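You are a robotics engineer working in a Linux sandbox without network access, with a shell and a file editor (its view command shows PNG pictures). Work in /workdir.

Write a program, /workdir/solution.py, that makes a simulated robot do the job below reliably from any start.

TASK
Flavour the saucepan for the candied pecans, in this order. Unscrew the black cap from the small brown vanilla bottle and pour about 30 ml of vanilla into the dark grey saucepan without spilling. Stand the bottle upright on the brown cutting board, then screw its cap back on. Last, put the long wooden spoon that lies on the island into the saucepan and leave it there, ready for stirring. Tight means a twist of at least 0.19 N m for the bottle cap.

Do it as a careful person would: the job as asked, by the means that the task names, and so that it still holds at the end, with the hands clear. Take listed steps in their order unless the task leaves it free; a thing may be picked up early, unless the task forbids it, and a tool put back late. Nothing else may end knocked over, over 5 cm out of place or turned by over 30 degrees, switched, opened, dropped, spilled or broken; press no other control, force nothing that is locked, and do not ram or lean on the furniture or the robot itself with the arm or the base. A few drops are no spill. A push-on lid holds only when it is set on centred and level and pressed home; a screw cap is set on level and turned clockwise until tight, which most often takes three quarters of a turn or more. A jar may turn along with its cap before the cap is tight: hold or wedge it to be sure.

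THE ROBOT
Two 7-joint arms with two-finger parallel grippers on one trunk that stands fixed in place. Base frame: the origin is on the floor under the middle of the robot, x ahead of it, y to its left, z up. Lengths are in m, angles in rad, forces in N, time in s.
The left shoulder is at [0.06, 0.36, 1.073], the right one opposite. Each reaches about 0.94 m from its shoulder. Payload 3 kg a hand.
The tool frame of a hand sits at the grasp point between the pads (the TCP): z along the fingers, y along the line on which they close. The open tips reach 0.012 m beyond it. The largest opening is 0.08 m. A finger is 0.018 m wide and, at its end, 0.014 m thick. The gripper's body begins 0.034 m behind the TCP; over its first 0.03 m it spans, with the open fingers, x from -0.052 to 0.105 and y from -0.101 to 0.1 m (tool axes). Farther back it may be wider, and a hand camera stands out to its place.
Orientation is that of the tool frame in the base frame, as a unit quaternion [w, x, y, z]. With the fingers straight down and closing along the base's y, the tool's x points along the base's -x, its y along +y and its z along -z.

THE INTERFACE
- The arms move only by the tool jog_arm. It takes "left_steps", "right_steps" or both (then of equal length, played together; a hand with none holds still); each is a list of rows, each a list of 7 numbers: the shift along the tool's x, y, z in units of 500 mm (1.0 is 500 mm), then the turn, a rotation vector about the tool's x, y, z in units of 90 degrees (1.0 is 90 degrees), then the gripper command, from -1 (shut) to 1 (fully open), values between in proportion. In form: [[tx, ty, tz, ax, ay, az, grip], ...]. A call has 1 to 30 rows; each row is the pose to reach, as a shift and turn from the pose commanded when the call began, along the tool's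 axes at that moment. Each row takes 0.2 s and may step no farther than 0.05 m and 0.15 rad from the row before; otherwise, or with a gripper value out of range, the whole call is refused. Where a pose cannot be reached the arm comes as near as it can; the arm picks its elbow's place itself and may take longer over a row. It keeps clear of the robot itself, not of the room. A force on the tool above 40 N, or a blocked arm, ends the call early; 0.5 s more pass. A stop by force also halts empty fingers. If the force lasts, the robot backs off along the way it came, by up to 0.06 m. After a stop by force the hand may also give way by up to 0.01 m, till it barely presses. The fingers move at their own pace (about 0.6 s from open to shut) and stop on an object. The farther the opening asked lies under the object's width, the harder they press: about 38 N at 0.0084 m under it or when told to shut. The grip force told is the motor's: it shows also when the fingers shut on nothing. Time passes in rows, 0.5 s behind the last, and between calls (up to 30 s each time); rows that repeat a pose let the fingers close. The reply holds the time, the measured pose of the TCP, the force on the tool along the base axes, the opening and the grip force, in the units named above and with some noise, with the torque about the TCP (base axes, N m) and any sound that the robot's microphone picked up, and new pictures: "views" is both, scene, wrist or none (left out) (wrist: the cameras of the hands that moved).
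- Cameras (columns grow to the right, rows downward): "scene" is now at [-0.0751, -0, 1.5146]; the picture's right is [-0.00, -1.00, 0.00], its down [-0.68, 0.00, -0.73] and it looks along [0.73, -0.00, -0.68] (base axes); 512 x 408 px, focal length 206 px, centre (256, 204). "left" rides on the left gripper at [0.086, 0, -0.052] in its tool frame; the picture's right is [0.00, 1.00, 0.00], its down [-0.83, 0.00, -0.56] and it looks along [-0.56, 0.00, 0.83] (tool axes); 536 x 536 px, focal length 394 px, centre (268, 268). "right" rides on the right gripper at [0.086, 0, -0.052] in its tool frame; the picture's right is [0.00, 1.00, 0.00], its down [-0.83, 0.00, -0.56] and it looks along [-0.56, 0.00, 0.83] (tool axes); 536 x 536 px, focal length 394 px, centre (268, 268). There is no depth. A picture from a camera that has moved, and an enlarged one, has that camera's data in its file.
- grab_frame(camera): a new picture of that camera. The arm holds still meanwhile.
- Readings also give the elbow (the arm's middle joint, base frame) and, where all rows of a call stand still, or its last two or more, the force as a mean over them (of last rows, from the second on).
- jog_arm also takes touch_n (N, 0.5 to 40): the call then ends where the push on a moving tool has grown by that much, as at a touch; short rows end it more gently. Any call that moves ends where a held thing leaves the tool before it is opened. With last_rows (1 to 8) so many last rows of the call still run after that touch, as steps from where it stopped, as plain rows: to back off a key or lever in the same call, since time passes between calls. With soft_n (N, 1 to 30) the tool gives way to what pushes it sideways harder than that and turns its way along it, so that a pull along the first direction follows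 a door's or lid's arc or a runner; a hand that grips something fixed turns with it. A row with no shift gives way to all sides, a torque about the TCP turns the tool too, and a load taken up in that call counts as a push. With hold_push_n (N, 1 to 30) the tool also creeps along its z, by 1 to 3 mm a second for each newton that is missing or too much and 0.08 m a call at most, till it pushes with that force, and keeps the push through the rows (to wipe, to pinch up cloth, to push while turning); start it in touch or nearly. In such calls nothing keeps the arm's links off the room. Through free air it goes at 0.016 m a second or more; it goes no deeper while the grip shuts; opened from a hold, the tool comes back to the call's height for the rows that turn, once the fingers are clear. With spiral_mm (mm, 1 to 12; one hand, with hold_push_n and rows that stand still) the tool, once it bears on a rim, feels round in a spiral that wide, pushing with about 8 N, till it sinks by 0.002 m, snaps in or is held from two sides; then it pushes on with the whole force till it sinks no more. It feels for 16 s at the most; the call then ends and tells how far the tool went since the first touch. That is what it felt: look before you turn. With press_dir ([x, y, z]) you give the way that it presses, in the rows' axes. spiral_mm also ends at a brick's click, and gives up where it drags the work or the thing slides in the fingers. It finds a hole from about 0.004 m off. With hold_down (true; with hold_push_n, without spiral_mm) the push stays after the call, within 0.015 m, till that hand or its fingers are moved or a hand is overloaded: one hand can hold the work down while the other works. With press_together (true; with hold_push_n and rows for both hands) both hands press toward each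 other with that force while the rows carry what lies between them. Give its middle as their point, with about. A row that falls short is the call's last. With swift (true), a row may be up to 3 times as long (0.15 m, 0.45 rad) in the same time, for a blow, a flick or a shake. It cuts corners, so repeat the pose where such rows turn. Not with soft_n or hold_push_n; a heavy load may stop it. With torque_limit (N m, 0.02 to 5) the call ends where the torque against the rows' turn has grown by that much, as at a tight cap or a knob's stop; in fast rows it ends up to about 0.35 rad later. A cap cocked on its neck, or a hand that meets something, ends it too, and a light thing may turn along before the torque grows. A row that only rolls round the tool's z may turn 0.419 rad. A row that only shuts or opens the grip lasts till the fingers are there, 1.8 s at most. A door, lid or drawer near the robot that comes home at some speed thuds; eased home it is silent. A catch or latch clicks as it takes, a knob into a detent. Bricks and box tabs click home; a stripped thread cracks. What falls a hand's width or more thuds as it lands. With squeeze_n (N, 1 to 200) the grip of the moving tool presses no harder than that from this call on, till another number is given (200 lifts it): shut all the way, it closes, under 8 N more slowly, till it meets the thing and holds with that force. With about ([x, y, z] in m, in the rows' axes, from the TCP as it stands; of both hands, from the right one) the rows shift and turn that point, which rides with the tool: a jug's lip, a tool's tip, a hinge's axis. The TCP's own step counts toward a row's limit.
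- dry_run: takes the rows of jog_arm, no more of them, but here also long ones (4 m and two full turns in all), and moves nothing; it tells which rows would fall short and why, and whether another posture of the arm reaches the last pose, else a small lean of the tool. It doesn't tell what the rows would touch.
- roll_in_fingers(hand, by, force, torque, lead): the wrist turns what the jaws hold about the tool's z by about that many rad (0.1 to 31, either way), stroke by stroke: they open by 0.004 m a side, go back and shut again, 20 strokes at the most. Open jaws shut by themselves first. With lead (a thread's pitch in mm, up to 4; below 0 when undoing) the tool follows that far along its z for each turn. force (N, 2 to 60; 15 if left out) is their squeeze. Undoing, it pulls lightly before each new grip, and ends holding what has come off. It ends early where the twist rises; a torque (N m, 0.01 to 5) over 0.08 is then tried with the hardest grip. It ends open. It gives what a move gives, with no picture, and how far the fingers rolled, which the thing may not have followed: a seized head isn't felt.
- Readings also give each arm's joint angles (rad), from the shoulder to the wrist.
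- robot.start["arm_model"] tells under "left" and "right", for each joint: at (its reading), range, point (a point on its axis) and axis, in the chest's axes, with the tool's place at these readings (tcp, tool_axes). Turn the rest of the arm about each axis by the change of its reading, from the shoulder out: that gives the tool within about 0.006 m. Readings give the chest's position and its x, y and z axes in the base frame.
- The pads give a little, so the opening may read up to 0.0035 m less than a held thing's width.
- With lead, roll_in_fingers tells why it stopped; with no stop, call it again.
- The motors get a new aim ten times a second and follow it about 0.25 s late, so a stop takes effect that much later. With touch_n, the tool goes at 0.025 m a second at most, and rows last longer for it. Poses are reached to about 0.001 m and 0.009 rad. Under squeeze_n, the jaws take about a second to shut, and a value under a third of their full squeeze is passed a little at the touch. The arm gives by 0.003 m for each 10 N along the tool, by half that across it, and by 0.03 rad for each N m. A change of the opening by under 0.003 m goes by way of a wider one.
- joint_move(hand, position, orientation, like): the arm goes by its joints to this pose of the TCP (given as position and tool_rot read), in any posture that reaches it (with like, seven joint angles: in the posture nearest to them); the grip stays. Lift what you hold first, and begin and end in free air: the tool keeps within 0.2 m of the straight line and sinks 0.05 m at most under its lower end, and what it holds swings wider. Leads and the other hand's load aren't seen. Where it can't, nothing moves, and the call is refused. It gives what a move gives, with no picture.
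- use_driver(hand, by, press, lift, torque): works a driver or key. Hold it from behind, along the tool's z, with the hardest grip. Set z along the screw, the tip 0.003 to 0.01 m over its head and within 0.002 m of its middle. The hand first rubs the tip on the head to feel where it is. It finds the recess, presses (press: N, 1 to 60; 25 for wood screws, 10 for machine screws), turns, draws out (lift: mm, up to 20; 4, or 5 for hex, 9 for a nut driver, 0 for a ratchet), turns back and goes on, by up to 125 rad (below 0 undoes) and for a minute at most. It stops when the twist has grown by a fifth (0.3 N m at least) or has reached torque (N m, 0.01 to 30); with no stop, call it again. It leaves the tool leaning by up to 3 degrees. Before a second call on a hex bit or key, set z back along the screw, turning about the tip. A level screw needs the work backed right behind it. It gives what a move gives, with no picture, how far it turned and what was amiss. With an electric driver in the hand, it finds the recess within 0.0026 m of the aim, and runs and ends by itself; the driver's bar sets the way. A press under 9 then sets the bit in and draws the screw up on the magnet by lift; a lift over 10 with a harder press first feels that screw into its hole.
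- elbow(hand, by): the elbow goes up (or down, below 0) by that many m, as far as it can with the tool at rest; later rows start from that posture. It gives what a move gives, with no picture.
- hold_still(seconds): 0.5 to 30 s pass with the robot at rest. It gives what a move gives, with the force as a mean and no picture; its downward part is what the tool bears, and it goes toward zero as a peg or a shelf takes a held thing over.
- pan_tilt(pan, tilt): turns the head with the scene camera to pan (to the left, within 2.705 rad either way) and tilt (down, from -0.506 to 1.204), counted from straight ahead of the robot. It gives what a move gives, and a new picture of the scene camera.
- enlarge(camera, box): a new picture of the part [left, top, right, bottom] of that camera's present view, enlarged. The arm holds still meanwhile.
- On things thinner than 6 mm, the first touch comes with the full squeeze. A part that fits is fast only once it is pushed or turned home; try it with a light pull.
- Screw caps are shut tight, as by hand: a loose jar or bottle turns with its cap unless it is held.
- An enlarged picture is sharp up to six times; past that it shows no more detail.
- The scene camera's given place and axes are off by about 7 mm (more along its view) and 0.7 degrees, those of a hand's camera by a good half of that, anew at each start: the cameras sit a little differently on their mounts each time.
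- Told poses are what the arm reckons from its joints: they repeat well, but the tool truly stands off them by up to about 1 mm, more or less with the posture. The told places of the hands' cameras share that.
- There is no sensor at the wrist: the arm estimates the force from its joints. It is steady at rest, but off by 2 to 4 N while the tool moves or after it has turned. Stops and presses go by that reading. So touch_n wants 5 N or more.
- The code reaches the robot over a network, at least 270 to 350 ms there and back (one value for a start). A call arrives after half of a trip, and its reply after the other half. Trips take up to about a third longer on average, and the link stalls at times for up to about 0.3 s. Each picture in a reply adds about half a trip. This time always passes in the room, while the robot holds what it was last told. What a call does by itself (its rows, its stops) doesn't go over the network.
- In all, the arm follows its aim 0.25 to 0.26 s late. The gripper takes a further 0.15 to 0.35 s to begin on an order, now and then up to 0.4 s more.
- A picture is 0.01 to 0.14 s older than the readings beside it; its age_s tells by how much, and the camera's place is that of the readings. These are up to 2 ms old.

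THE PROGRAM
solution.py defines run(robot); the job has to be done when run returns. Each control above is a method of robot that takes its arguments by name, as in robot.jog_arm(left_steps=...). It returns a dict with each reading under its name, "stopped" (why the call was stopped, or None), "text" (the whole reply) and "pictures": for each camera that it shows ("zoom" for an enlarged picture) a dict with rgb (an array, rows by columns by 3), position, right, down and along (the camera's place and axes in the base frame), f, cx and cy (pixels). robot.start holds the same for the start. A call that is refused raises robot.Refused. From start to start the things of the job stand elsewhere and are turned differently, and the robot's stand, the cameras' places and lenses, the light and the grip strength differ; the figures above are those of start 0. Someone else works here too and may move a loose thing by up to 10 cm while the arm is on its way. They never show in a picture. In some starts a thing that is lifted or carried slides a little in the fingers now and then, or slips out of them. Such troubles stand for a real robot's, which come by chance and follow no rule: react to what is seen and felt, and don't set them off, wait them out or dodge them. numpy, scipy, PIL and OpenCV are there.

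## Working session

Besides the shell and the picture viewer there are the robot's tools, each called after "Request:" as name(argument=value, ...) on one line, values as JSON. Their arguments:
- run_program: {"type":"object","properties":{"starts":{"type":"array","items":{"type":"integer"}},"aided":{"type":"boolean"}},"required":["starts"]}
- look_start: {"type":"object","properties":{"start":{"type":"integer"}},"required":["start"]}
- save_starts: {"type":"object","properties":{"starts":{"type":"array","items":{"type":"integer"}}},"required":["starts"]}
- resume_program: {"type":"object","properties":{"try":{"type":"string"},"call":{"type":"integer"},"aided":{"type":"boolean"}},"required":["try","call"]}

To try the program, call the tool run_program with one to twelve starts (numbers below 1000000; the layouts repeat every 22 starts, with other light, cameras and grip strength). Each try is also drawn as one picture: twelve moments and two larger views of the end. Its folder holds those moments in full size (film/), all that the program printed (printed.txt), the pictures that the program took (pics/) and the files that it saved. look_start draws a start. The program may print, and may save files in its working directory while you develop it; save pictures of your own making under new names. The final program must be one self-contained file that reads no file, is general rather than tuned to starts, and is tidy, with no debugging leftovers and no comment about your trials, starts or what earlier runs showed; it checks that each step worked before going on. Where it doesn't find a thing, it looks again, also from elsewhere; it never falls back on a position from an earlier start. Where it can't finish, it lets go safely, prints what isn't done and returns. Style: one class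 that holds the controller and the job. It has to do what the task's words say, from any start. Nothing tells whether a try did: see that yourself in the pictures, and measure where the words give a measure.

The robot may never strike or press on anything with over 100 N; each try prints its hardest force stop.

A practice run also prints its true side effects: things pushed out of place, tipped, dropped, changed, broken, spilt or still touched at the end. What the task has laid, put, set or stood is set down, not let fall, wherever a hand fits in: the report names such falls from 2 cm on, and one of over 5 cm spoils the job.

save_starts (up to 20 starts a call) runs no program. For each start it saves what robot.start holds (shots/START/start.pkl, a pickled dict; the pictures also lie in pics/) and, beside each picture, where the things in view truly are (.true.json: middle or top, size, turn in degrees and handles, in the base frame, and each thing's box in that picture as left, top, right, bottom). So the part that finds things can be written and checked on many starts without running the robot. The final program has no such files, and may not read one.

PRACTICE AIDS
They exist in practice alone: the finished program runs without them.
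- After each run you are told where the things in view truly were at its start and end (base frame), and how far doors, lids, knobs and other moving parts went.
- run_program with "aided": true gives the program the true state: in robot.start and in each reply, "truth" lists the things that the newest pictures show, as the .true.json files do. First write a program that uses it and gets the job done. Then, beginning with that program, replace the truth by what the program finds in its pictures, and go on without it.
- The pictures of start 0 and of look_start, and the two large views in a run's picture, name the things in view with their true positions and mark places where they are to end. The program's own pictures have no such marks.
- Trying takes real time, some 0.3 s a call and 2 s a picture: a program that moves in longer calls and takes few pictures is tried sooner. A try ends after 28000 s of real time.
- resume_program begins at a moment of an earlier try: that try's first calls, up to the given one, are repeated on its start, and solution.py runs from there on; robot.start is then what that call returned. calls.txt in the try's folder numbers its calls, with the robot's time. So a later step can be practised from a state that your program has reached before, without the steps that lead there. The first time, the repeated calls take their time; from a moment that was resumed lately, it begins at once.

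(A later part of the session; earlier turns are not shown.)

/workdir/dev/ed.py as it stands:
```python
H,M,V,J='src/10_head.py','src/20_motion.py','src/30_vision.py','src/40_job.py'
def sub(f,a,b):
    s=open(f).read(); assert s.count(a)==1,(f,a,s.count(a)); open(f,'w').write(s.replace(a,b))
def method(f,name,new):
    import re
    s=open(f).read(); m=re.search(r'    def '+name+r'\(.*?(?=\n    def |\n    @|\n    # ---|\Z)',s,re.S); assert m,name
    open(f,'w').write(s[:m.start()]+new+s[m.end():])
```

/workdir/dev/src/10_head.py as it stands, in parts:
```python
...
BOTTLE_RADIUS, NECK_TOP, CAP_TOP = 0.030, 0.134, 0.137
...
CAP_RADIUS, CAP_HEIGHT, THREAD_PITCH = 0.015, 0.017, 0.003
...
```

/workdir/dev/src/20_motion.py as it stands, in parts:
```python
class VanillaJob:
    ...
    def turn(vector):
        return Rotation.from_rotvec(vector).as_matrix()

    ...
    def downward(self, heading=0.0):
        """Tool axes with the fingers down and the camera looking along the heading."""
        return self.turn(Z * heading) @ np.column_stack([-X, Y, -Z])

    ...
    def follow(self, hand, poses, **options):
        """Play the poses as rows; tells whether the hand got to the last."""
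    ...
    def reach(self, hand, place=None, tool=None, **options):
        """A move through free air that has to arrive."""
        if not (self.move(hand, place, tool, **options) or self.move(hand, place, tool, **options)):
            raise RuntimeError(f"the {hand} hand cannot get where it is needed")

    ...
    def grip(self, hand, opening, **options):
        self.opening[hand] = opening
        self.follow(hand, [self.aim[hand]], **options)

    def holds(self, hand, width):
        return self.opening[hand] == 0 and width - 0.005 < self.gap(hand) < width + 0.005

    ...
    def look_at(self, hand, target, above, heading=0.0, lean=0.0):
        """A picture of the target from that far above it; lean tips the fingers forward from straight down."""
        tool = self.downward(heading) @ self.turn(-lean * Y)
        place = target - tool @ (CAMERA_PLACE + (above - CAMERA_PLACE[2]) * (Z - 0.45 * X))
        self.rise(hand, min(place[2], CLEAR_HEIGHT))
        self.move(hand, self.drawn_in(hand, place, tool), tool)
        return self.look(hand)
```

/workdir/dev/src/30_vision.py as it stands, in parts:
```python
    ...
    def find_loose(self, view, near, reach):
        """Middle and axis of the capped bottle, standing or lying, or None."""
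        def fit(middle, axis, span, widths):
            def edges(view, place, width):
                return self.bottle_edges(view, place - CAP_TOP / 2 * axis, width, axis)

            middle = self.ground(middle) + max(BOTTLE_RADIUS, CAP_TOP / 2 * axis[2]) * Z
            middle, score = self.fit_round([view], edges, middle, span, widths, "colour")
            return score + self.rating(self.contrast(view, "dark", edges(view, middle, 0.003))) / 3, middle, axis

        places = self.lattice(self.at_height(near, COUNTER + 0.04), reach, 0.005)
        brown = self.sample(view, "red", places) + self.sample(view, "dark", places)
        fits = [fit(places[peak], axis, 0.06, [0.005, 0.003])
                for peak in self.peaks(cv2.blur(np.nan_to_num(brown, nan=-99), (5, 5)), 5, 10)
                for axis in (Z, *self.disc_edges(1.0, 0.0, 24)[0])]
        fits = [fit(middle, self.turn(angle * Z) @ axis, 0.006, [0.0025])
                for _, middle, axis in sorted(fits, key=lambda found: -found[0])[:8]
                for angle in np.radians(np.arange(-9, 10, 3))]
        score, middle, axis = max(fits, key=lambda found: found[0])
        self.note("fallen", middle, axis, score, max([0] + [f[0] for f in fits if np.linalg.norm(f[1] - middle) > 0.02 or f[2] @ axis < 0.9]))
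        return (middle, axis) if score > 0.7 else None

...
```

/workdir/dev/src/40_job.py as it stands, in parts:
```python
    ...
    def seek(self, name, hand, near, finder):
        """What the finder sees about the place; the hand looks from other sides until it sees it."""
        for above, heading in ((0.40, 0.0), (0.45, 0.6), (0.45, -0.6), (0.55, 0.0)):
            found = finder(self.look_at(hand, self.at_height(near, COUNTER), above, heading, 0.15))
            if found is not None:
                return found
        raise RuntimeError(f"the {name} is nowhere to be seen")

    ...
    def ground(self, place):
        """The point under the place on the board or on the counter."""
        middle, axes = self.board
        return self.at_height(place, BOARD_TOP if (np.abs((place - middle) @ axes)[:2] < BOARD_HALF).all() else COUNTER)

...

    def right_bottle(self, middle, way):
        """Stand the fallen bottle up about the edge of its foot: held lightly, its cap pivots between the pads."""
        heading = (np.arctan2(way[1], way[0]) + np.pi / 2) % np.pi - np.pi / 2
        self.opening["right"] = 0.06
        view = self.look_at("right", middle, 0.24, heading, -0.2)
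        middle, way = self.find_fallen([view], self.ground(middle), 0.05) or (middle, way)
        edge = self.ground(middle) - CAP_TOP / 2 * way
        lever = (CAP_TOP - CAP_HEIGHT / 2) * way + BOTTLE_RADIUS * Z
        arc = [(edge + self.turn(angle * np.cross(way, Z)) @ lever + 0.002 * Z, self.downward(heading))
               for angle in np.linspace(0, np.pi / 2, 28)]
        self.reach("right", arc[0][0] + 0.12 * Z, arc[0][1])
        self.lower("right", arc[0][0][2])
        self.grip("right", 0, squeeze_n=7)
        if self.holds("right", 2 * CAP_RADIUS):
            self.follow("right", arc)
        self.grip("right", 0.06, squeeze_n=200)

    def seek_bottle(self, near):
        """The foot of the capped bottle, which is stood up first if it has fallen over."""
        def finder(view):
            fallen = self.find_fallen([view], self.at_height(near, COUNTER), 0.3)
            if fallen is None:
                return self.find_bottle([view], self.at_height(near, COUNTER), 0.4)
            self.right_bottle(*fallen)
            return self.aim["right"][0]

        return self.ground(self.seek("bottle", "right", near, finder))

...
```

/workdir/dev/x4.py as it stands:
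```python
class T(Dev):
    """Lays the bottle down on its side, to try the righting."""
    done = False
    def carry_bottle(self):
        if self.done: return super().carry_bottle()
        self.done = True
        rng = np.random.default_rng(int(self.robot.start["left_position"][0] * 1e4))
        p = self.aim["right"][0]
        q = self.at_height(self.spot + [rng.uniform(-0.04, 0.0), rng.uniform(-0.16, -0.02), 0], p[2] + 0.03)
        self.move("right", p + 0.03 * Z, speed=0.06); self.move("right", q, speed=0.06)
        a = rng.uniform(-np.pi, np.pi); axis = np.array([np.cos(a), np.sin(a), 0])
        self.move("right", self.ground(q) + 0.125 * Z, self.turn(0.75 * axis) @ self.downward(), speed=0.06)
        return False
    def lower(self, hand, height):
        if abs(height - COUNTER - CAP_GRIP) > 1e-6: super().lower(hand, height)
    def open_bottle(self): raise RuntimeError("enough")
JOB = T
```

```bash
cd /workdir/dev && cat > /tmp/e.py <<'EOF'
from ed import *
sub(V,"return (middle, axis) if score > 0.7 else None","return (middle, axis) if score > 0.78 else None")
method(J,'right_bottle','''    def right_bottle(self, middle, way):
        """Stand the fallen bottle up about the edge of its foot: held lightly, its cap pivots between the pads."""
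        heading = (np.arctan2(way[1], way[0]) + np.pi / 2) % np.pi - np.pi / 2
        self.opening["right"] = 0.06
        middle, way = self.find_loose(self.look_at("right", middle, 0.24, heading, -0.2), middle, 0.08) or (middle, way)
        if way[2] > 0.5:
            return
        edge = self.ground(middle) - CAP_TOP / 2 * way
        lever = (CAP_TOP - CAP_HEIGHT / 2) * way + BOTTLE_RADIUS * Z
        arc = [(edge + self.turn(angle * np.cross(way, Z)) @ lever + 0.002 * Z, self.downward(heading))
               for angle in np.linspace(0, np.pi / 2, 28)]
        self.reach("right", arc[0][0] + 0.12 * Z, arc[0][1])
        self.lower("right", arc[0][0][2])
        self.grip("right", 0, squeeze_n=7)
        if self.holds("right", 2 * CAP_RADIUS):
            self.follow("right", arc)
        self.grip("right", 0.06, squeeze_n=200)
''')
method(J,'seek_bottle','''    def seek_bottle(self, near):
        """The foot of the capped bottle, which is stood up first if it has fallen over."""
        for _ in range(4):
            middle, axis = self.seek("bottle", "right", near, lambda view: self.find_loose(view, near, 0.3))
            if axis[2] > 0.5:
                return self.ground(middle)
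            self.right_bottle(middle, axis)
            near = middle
        raise RuntimeError("the bottle does not stay upright")
''')
EOF
PYTHONPATH=. python3 /tmp/e.py && grep -n find_fallen src/*; ./build x4.py
```

```text
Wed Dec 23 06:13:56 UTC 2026
```

Request:
run_program(starts=[25,31,36,38,43,47], aided=true)

```text
start 25: the program ran to its end; ended at 127 s after 47 calls; force stops 0; side effects: none; picture: runs/026_start25/film.png
truly, at the start (base frame, m): vanilla bottle middle [0.53, -0.287, 0.982], turned -70.0 degrees; saucepan middle [0.698, 0.089, 0.988], turned -80.0 degrees; cutting board top [0.722, 0.106, 0.921], turned 90.0 degrees; wooden spoon middle [0.479, 0.231, 0.921], turned -94.0 degrees; bottle cap middle [0.53, -0.287, 1.044], turned -71.0 degrees; bag of pecans middle [0.56, -0.415, 0.97]
truly, at the end (base frame, m): vanilla bottle middle [0.622, -0.025, 0.988], turned -160.0 degrees; saucepan middle [0.698, 0.089, 0.988], turned -80.0 degrees; cutting board top [0.722, 0.106, 0.921], turned 90.0 degrees; wooden spoon middle [0.479, 0.231, 0.921], turned -94.0 degrees; bottle cap middle [0.622, -0.025, 1.05], turned -160.0 degrees; cutting board middle [0.722, 0.106, 0.918], turned 89.0 degrees; patterned bowl middle [0.846, 0.039, 0.946], turned 100.0 degrees; teaspoon middle [0.845, 0.085, 0.956], turned -77.0 degrees; sugar spoon middle [0.806, -0.235, 0.962], turned -88.0 degrees; small green bowl middle [0.806, -0.263, 0.949], turned 90.0 degrees; island top drawer middle [0.654, -0.12, 0.752], slid to 0.0 (shut 0.0, open 0.39); bag of pecans middle [0.554, -0.426, 0.97]
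truly, parts that move: island top drawer slides from 0 (shut) to 390 (open) mm: 0 at the start, 0 to 0 on the way, 0 at the end
Stopped: enough. Not done: unscrewing the cap, pouring the vanilla, standing the bottle on the board, screwing the cap on, putting the spoon into the saucepan.

start 31: the program ran to its end; ended at 118 s after 47 calls; force stops 0; side effects: none; picture: runs/026_start31/film.png
truly, at the start (base frame, m): vanilla bottle middle [0.543, -0.182, 0.982], turned 168.0 degrees; saucepan middle [0.548, 0.089, 0.988], turned -80.0 degrees; cutting board top [0.572, 0.106, 0.921], turned 90.0 degrees; wooden spoon middle [0.34, 0.072, 0.921], turned 95.0 degrees; bottle cap middle [0.543, -0.182, 1.044], turned 168.0 degrees; cutting board middle [0.572, 0.106, 0.918], turned 89.0 degrees; teaspoon middle [0.695, 0.085, 0.956], turned -77.0 degrees; patterned bowl middle [0.696, 0.039, 0.946], turned 100.0 degrees; tasting spoon middle [0.814, 0.248, 0.972], turned -112.0 degrees; tasting spoon middle [0.807, 0.259, 0.971], turned 101.0 degrees; small green bowl middle [0.656, -0.263, 0.949], turned 90.0 degrees; sugar spoon middle [0.656, -0.235, 0.962], turned -88.0 degrees; tasting spoon middle [0.816, 0.252, 0.971], turned -63.0 degrees; tasting spoon middle [0.81, 0.262, 0.971], turned 52.0 degrees
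truly, at the end (base frame, m): vanilla bottle middle [0.467, -0.033, 0.988], turned -176.0 degrees; saucepan middle [0.548, 0.089, 0.988], turned -80.0 degrees; cutting board top [0.572, 0.106, 0.921], turned 90.0 degrees; wooden spoon middle [0.34, 0.072, 0.921], turned 95.0 degrees; bottle cap middle [0.467, -0.033, 1.05], turned -176.0 degrees; cutting board middle [0.572, 0.106, 0.918], turned 89.0 degrees; patterned bowl middle [0.696, 0.039, 0.946], turned 100.0 degrees; teaspoon middle [0.695, 0.085, 0.956], turned -77.0 degrees; sugar spoon middle [0.656, -0.235, 0.962], turned -88.0 degrees; small green bowl middle [0.656, -0.263, 0.949], turned 90.0 degrees; island top drawer middle [0.504, -0.12, 0.752], slid to 0.0 (shut 0.0, open 0.39); bag of pecans middle [0.41, -0.415, 0.97]
truly, parts that move: island top drawer slides from 0 (shut) to 390 (open) mm: 0 at the start, 0 to 0 on the way, 0 at the end
Stopped: enough. Not done: unscrewing the cap, pouring the vanilla, standing the bottle on the board, screwing the cap on, putting the spoon into the saucepan.

start 36: the program ran to its end; ended at 125 s after 47 calls; force stops 0; side effects: none; picture: runs/026_start36/film.png
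truly, at the start (base frame, m): vanilla bottle middle [0.601, -0.172, 0.982], turned 155.0 degrees; saucepan middle [0.698, 0.089, 0.988], turned -80.0 degrees; cutting board top [0.722, 0.106, 0.921], turned 90.0 degrees; wooden spoon middle [0.5, 0.13, 0.921], turned 90.0 degrees; bottle cap middle [0.601, -0.172, 1.044], turned 155.0 degrees; bag of pecans middle [0.56, -0.415, 0.97]; small green bowl middle [0.806, -0.262, 0.949], turned 90.0 degrees; sugar spoon middle [0.806, -0.234, 0.962], turned -88.0 degrees
truly, at the end (base frame, m): vanilla bottle middle [0.625, -0.026, 0.988], turned 159.0 degrees; saucepan middle [0.708, 0.089, 0.988], turned -73.0 degrees; cutting board top [0.722, 0.106, 0.921], turned 90.0 degrees; wooden spoon middle [0.5, 0.13, 0.921], turned 90.0 degrees; bottle cap middle [0.625, -0.026, 1.05], turned 159.0 degrees; cutting board middle [0.722, 0.106, 0.918], turned 89.0 degrees; patterned bowl middle [0.846, 0.039, 0.946], turned 100.0 degrees; teaspoon middle [0.845, 0.086, 0.956], turned -77.0 degrees; sugar spoon middle [0.806, -0.234, 0.962], turned -88.0 degrees; small green bowl middle [0.806, -0.262, 0.949], turned 90.0 degrees; island top drawer middle [0.654, -0.12, 0.752], slid to 0.0 (shut 0.0, open 0.39); bag of pecans middle [0.56, -0.415, 0.97]
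truly, parts that move: island top drawer slides from 0 (shut) to 390 (open) mm: 0 at the start, 0 to 0 on the way, 0 at the end
Stopped: enough. Not done: unscrewing the cap, pouring the vanilla, standing the bottle on the board, screwing the cap on, putting the spoon into the saucepan.

start 38: the program ran to its end; ended at 121 s after 47 calls; force stops 0; side effects: none; picture: runs/026_start38/film.png
truly, at the start (base frame, m): vanilla bottle middle [0.497, -0.072, 0.982], turned -80.0 degrees; saucepan middle [0.698, 0.089, 0.988], turned -80.0 degrees; cutting board top [0.722, 0.106, 0.921], turned 90.0 degrees; wooden spoon middle [0.5, 0.13, 0.921], turned 90.0 degrees; bottle cap middle [0.497, -0.072, 1.044], turned -80.0 degrees; cutting board middle [0.722, 0.106, 0.918], turned 89.0 degrees
truly, at the end (base frame, m): vanilla bottle middle [0.625, -0.028, 0.988], turned -81.0 degrees; saucepan middle [0.698, 0.089, 0.988], turned -80.0 degrees; cutting board top [0.722, 0.106, 0.921], turned 90.0 degrees; wooden spoon middle [0.5, 0.13, 0.921], turned 90.0 degrees; bottle cap middle [0.625, -0.028, 1.05], turned -81.0 degrees; cutting board middle [0.722, 0.106, 0.918], turned 89.0 degrees; patterned bowl middle [0.846, 0.039, 0.946], turned 100.0 degrees; teaspoon middle [0.845, 0.085, 0.956], turned -77.0 degrees; sugar spoon middle [0.806, -0.235, 0.962], turned -88.0 degrees; small green bowl middle [0.806, -0.263, 0.949], turned 90.0 degrees; island top drawer middle [0.654, -0.12, 0.752], slid to 0.0 (shut 0.0, open 0.39); bag of pecans middle [0.56, -0.415, 0.97]
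truly, parts that move: island top drawer slides from 0 (shut) to 390 (open) mm: 0 at the start, 0 to 0 on the way, 0 at the end
Stopped: enough. Not done: unscrewing the cap, pouring the vanilla, standing the bottle on the board, screwing the cap on, putting the spoon into the saucepan.

start 43: the program ran to its end; ended at 100 s after 36 calls; force stops 0; side effects: none; picture: runs/026_start43/film.png
truly, at the start (base frame, m): vanilla bottle middle [0.62, -0.271, 0.982], turned -128.0 degrees; saucepan middle [0.648, 0.189, 0.988], turned -80.0 degrees; cutting board top [0.672, 0.206, 0.921], turned 90.0 degrees; wooden spoon middle [0.455, 0.182, 0.921], turned -82.0 degrees; bottle cap middle [0.62, -0.271, 1.044], turned -128.0 degrees; bag of pecans middle [0.51, -0.315, 0.97]
truly, at the end (base frame, m): vanilla bottle middle [0.449, -0.038, 0.982], turned -124.0 degrees; saucepan middle [0.648, 0.189, 0.988], turned -80.0 degrees; cutting board top [0.672, 0.206, 0.921], turned 90.0 degrees; wooden spoon middle [0.455, 0.182, 0.921], turned -82.0 degrees; glass measuring cup middle [0.836, -0.292, 0.961], turned 58.0 degrees; small green bowl middle [0.756, -0.162, 0.949], turned 90.0 degrees; sugar spoon middle [0.756, -0.134, 0.962], turned -88.0 degrees; bottle cap middle [0.449, -0.038, 1.044], turned -124.0 degrees; cutting board middle [0.672, 0.206, 0.918], turned 89.0 degrees; cherry tomato middle [0.975, -0.242, 0.955], turned 15.0 degrees; cherry tomato middle [0.972, -0.277, 0.944], turned 163.0 degrees; cherry tomato middle [0.988, -0.287, 0.956], turned 126.0 degrees; cherry tomato middle [0.975, -0.256, 0.941], turned -109.0 degrees; cherry tomato middle [0.985, -0.226, 0.951], turned 128.0 degrees; cherry tomato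 middle [0.988, -0.311, 0.953], turned -6.0 degrees; cherry tomato middle [0.979, -0.297, 0.941], turned -115.0 degrees
truly, parts that move: island top drawer slides from 0 (shut) to 390 (open) mm: 0 at the start, 0 to 0 on the way, 0 at the end
Stopped: the right hand cannot get where it is needed. Not done: fetching the bottle, unscrewing the cap, pouring the vanilla, standing the bottle on the board, screwing the cap on, putting the spoon into the saucepan.

start 47: the program ran to its end; ended at 121 s after 47 calls; force stops 0; side effects: none; picture: runs/026_start47/film.png
truly, at the start (base frame, m): vanilla bottle middle [0.53, -0.287, 0.982], turned -70.0 degrees; saucepan middle [0.698, 0.089, 0.988], turned -80.0 degrees; cutting board top [0.722, 0.106, 0.921], turned 90.0 degrees; wooden spoon middle [0.479, 0.231, 0.921], turned -94.0 degrees; bottle cap middle [0.53, -0.287, 1.044], turned -71.0 degrees; bag of pecans middle [0.56, -0.415, 0.97]; cutting board middle [0.722, 0.106, 0.918], turned 89.0 degrees
truly, at the end (base frame, m): vanilla bottle middle [0.623, -0.024, 0.988], turned -70.0 degrees; saucepan middle [0.698, 0.089, 0.988], turned -80.0 degrees; cutting board top [0.722, 0.106, 0.921], turned 90.0 degrees; wooden spoon middle [0.479, 0.231, 0.921], turned -94.0 degrees; bottle cap middle [0.623, -0.024, 1.05], turned -70.0 degrees; cutting board middle [0.722, 0.106, 0.918], turned 89.0 degrees; patterned bowl middle [0.846, 0.039, 0.946], turned 100.0 degrees; teaspoon middle [0.845, 0.085, 0.956], turned -77.0 degrees; sugar spoon middle [0.806, -0.235, 0.962], turned -88.0 degrees; small green bowl middle [0.806, -0.263, 0.949], turned 90.0 degrees; island top drawer middle [0.654, -0.12, 0.752], slid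 to 0.0 (shut 0.0, open 0.39); bag of pecans middle [0.56, -0.415, 0.97]
truly, parts that move: island top drawer slides from 0 (shut) to 390 (open) mm: 0 at the start, 0 to 0 on the way, 0 at the end
Stopped: enough. Not done: unscrewing the cap, pouring the vanilla, standing the bottle on the board, screwing the cap on, putting the spoon into the saucepan.
```

```bash
cd /workdir/dev && ./sum 26 fallen; ./ev 026_start43 18 36
```

```text
026_start25 47 [17]fallen [ 0.545  -0.2595  0.945 ] [ 0.891 -0.454  0.   ] 0.9299 0.7452 ERR [ 1.  -0.5  0. ] [19]fallen [ 0.5445 -0.2592  0.945 ] [ 0.891 -0.454  0.   ] 1.0312 0.6973 ERR [ 0.5 -0.2  0. ] [28]fallen [ 0.4592 -0.216   0.9835] [0. 0. 1.] 1.168 0.7758 ERR [-0.8  1.   1.5] Stopped: enough. Not done: unscrewing the cap, pouring the vanilla, standing the bottle on the board, screwing the cap on, putting the spoon into the saucepan.
026_start31 47 [17]fallen [ 0.4365 -0.0697  0.951 ] [-0.8387 -0.5446  0.    ] 1.0241 0.7013 ERR [-2.5 -0.7  0. ] [19]fallen [ 0.4377 -0.0685  0.951 ] [-0.8387 -0.5446  0.    ] 1.0509 0.8072 ERR [-1.3  0.5  0. ] [28]fallen [ 0.5195 -0.016   0.9895] [0. 0. 1.] 1.0194 0.7417 ERR [1.5 0.  1.5] Stopped: enough. Not done: unscrewing the cap, pouring the vanilla, standing the bottle on the board, screwing the cap on, putting the spoon into the saucepan.
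026_start36 47 [17]fallen [ 0.6147 -0.0556  0.951 ] [-0.9945 -0.1045  0.    ] 0.8671 0.7228 ERR [-1.3 -1.6  0. ] [19]fallen [ 0.6157 -0.0533  0.951 ] [-0.9877 -0.1564  0.    ] 1.0373 0.6882 ERR [-0.3  0.7  0. ] [28]fallen [ 0.7124 -0.0418  0.9895] [0. 0. 1.] 1.1367 0.9118 ERR [ 3.4 -1.8  1.5] Stopped: enough. Not done: unscrewing the cap, pouring the vanilla, standing the bottle on the board, screwing the cap on, putting the spoon into the saucepan.
026_start38 47 [17]fallen [ 0.5935 -0.0798  0.951 ] [1. 0. 0.] 0.8735 0.7711 ERR [2.5 0.2 0. ] [19]fallen [ 0.595  -0.0803  0.951 ] [1. 0. 0.] 0.9657 0.675 ERR [ 4.  -0.3  0. ] [28]fallen [ 0.48   -0.0798  0.9835] [0. 0. 1.] 0.9348 0.8229 ERR [3.  0.2 1.5] Stopped: enough. Not done: unscrewing the cap, pouring the vanilla, standing the bottle on the board, screwing the cap on, putting the spoon into the saucepan.
026_start43 36 [17]fallen [ 0.5415 -0.0564  0.945 ] [ 0.9781 -0.2079  0.    ] 1.006 0.7804 ERR [ 0.5 -1.4  0. ] [19]fallen [ 0.5418 -0.0574  0.945 ] [ 0.9781 -0.2079  0.    ] 1.0963 0.8011 ERR [ 0.8 -2.4  0. ] [28]fallen [ 0.875  -0.2567  0.945 ] [0.866 0.5   0.   ] 0.7832 0.7324 ERR [ 426.  -218.7  -37. ] [30]fallen [ 0.8988 -0.2847  0.945 ] [-0.7771  0.6293  0.    ] 0.831 0.8195 ERR [ 449.8 -246.7  -37. ] fetch_b[31]short right [-0.0532 -0.013   0.047 ]  fetch_b[32]short right [-0.0461 -0.0106  0.0384]  fetch_b[33]short right [-0.0046 -0.0024 -0.0868]  fetch_b[35]short left [ 0.0271  0.0002 -0.0075]  fetch_b[36]short left [ 0.0001 -0.0003 -0.1414]   hand cannot get where it is needed. Not done: fetching the bottle, unscrewing the cap, pouring the vanilla, standing the bottle on the board, screwing the cap on, putting the spoon into the saucepan.
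026_start47 47 [17]fallen [ 0.6016 -0.0919  0.951 ] [ 0.5   -0.866  0.   ] 0.9318 0.6836 ERR [-3.4 -5.9  0. ] [19]fallen [ 0.6066 -0.0892  0.951 ] [ 0.4067 -0.9135  0.    ] 1.0176 0.6879 ERR [ 1.6 -3.2  0. ] fetch_b[25]short right [-0.0022  0.0013  0.0055]  fetch_b[26]short right [ 0.002  -0.0012 -0.006 ]  [28]fallen [ 0.5606 -0.0019  0.9895] [0. 0. 1.] 0.9228 0.8269 ERR [ 0.6 -0.9  1.5] Stopped: enough. Not done: unscrewing the cap, pouring the vanilla, standing the bottle on the board, screwing the cap on, putting the spoon into the saucepan.
[18] t=44.7 jog_arm {right_steps: 8} p=[0.5442,-0.0572,1.1901] gap=0.0595 F=[-1.6,1.3,1.6] Tz=-0.18
[19] t=44.7 grab_frame {camera: right}
      true: bottle [0.541,-0.055,0.945] y-101 t90 | pan [0.648,0.189,0.988] y-80 t0 | spoon [0.455,0.182,0.921] y-82 t0 | cap [0.601,-0.067,0.945] y-101 t90
   # fallen [ 0.5418 -0.0574  0.945 ] [ 0.9781 -0.2079  0.    ] 1.0963 0.8011 ERR [ 0.8 -2.4  0. ]
[20] t=50.4 jog_arm {right_steps: 6} p=[0.6007,-0.0696,1.0675] gap=0.0595 F=[0.5,1.7,-0.2] Tz=-0.02
[21] t=57.3 jog_arm {right_steps: 30,touch_n: 7} p=[0.6006,-0.0702,0.9993] gap=0.0595 F=[-0.7,-2.5,2.6] Tz=0.08
[22] t=62.9 jog_arm {right_steps: 23,touch_n: 7} p=[0.6001,-0.0698,0.9469] gap=0.0595 F=[-0.3,2.1,0.5] Tz=0.04
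[23] t=66.4 jog_arm {right_steps: 1,squeeze_n: 7} p=[0.6002,-0.0698,0.9471] gap=0.0301 F=[-0.1,2.5,-0.6] Tz=0.01
[24] t=72.9 jog_arm {right_steps: 28} p=[0.4457,-0.0373,1.0474] gap=0.0302 F=[1.2,1.6,1.0] Tz=-0.23
[25] t=75.0 jog_arm {right_steps: 1,squeeze_n: 200} p=[0.4457,-0.0372,1.0475] gap=0.0602 F=[0.1,3.1,-1.5] Tz=-0.25
[26] t=76.8 jog_arm {right_steps: 5} p=[0.4455,-0.0373,1.1655] gap=0.0602 F=[0.2,1.4,-0.6] Tz=-0.23
[27] t=79.0 jog_arm {right_steps: 6} p=[0.3652,-0.0568,1.2933] gap=0.0602 F=[-0.4,2.0,-1.0] Tz=-0.38
[28] t=79.0 grab_frame {camera: right}
      true: bottle [0.449,-0.038,0.982] y-124 t0 | pan [0.648,0.189,0.988] y-80 t0 | spoon [0.455,0.182,0.921] y-82 t0 | cap [0.449,-0.038,1.044] y-124 t0
   # fallen [ 0.875  -0.2567  0.945 ] [0.866 0.5   0.   ] 0.7832 0.7324 ERR [ 426.  -218.7  -37. ]
[29] t=88.3 jog_arm {right_steps: 13} p=[0.7185,-0.279,1.1891] gap=0.0602 F=[-1.7,3.7,1.1] Tz=0.11
[30] t=88.3 grab_frame {camera: right}
      true: bottle [0.449,-0.038,0.982] y-124 t0 | pan [0.648,0.189,0.988] y-80 t0 | spoon [0.455,0.182,0.921] y-82 t0 | cap [0.449,-0.038,1.044] y-124 t0
   # fallen [ 0.8988 -0.2847  0.945 ] [-0.7771  0.6293  0.    ] 0.831 0.8195 ERR [ 449.8 -246.7  -37. ]
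[31] t=92.2 jog_arm {right_steps: 7} p=[0.7989,-0.2599,1.114] gap=0.0602 F=[0.7,2.6,0.6] Tz=0.09 right hand out of reach,approached as far as the arm can: row 5 (row 5: the arm is stretched; short by 0.036 m and 0.035 rad)
[32] t=93.5 jog_arm {right_steps: 4} p=[0.806,-0.2575,1.1054] gap=0.0602 F=[-2.8,2.1,-0.7] Tz=0.16 right hand out of reach,approached as far as the arm can: row 2 (row 2: the arm is stretched; short by 0.024 m and 0.017 rad)
[33] t=94.8 jog_arm {right_steps: 10} p=[0.805,-0.2576,1.1085] gap=0.0602 F=[-1.6,3.0,0.5] Tz=0.11 right hand out of reach,approached as far as the arm can: row 2 (row 2: the arm is stretched; short by 0.008 m and 0.0 rad)
[34] t=96.6 jog_arm {right_steps: 4} p=[0.7637,-0.264,1.1647] gap=0.0602 F=[-1.4,2.1,-1.3] Tz=-0.01
[35] t=98.6 jog_arm {left_steps: 9} p=[0.4078,0.2267,1.0215] gap=0.08 F=[1.4,-0.7,0.6] Tz=0.03 left hand out of reach,approached as far as the arm can: row 6 (row 6: the arm would meet the robots body; short by 0.008 m and 0.0 rad)
[36] t=99.7 jog_arm {left_steps: 6} p=[0.4079,0.2264,1.0236] gap=0.08 F=[1.0,-0.9,0.5] Tz=0.07 left hand out of reach,approached as far as the arm can: row 1 (row 1: the arm would meet the robots body; short by 0.01 m and 0.0 rad)
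```

View /workdir/runs/026_start43/film.png

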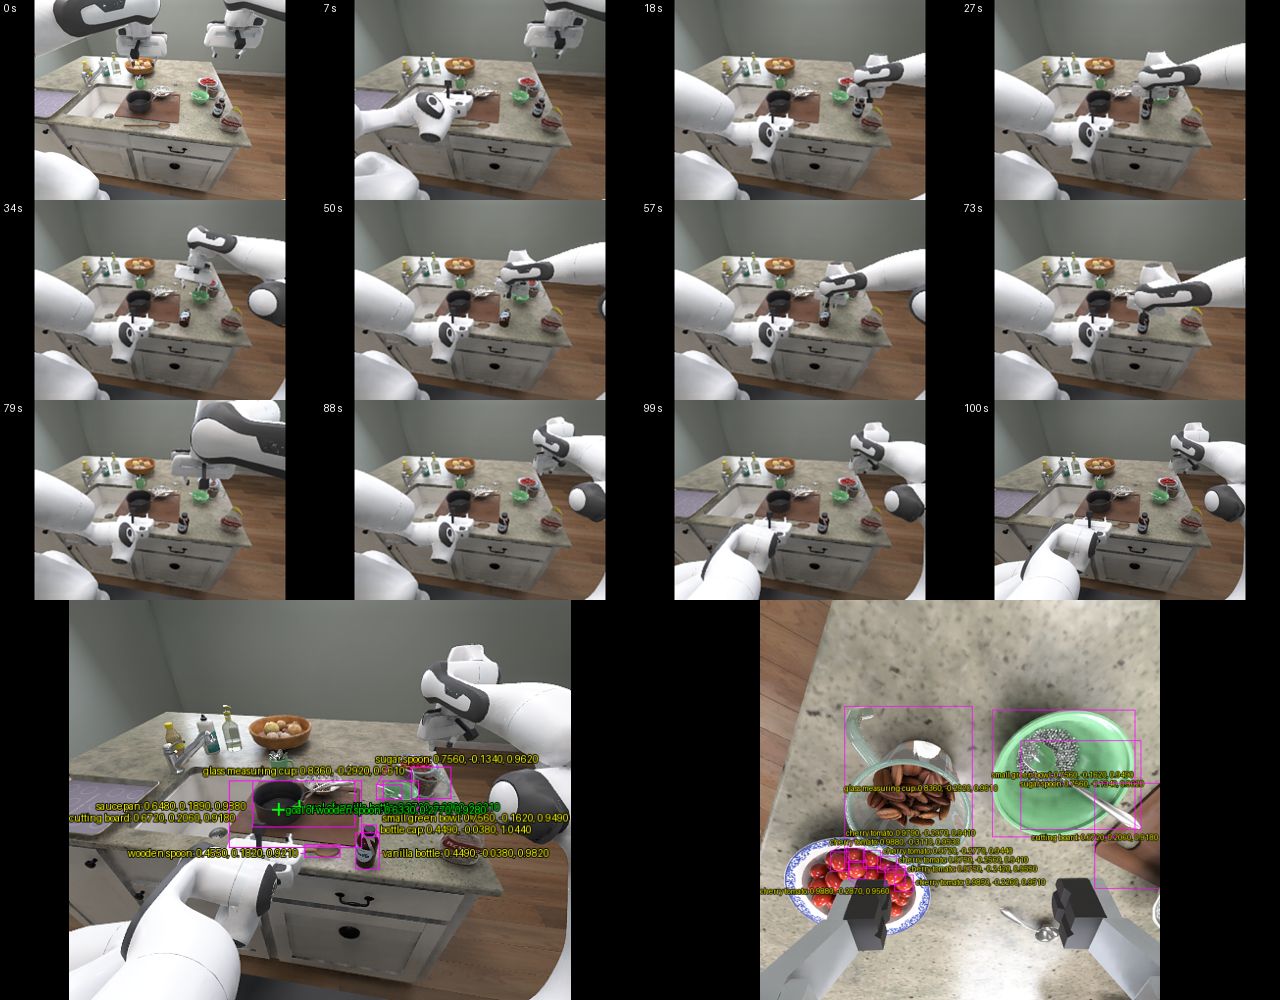

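```bash
cd /workdir/dev && ls ../runs/026_start43/pics/*.png | xargs -n1 basename | tr '\n' ' '; ./mos 3 0.8 026_start43 $(ls ../runs/026_start43/pics/*right.png | xargs -n1 basename | tail -4 | cut -c1-3) 026_start36 $(ls ../runs/026_start36/pics/*right.png | xargs -n1 basename | tail -4 | head -2| cut -c1-3)
```

```text
000_left.png 000_right.png 000_scene.png 002_left.png 007_right.png 010_right.png 022_right.png 025_right.png 039_right.png 042_right.png 
```

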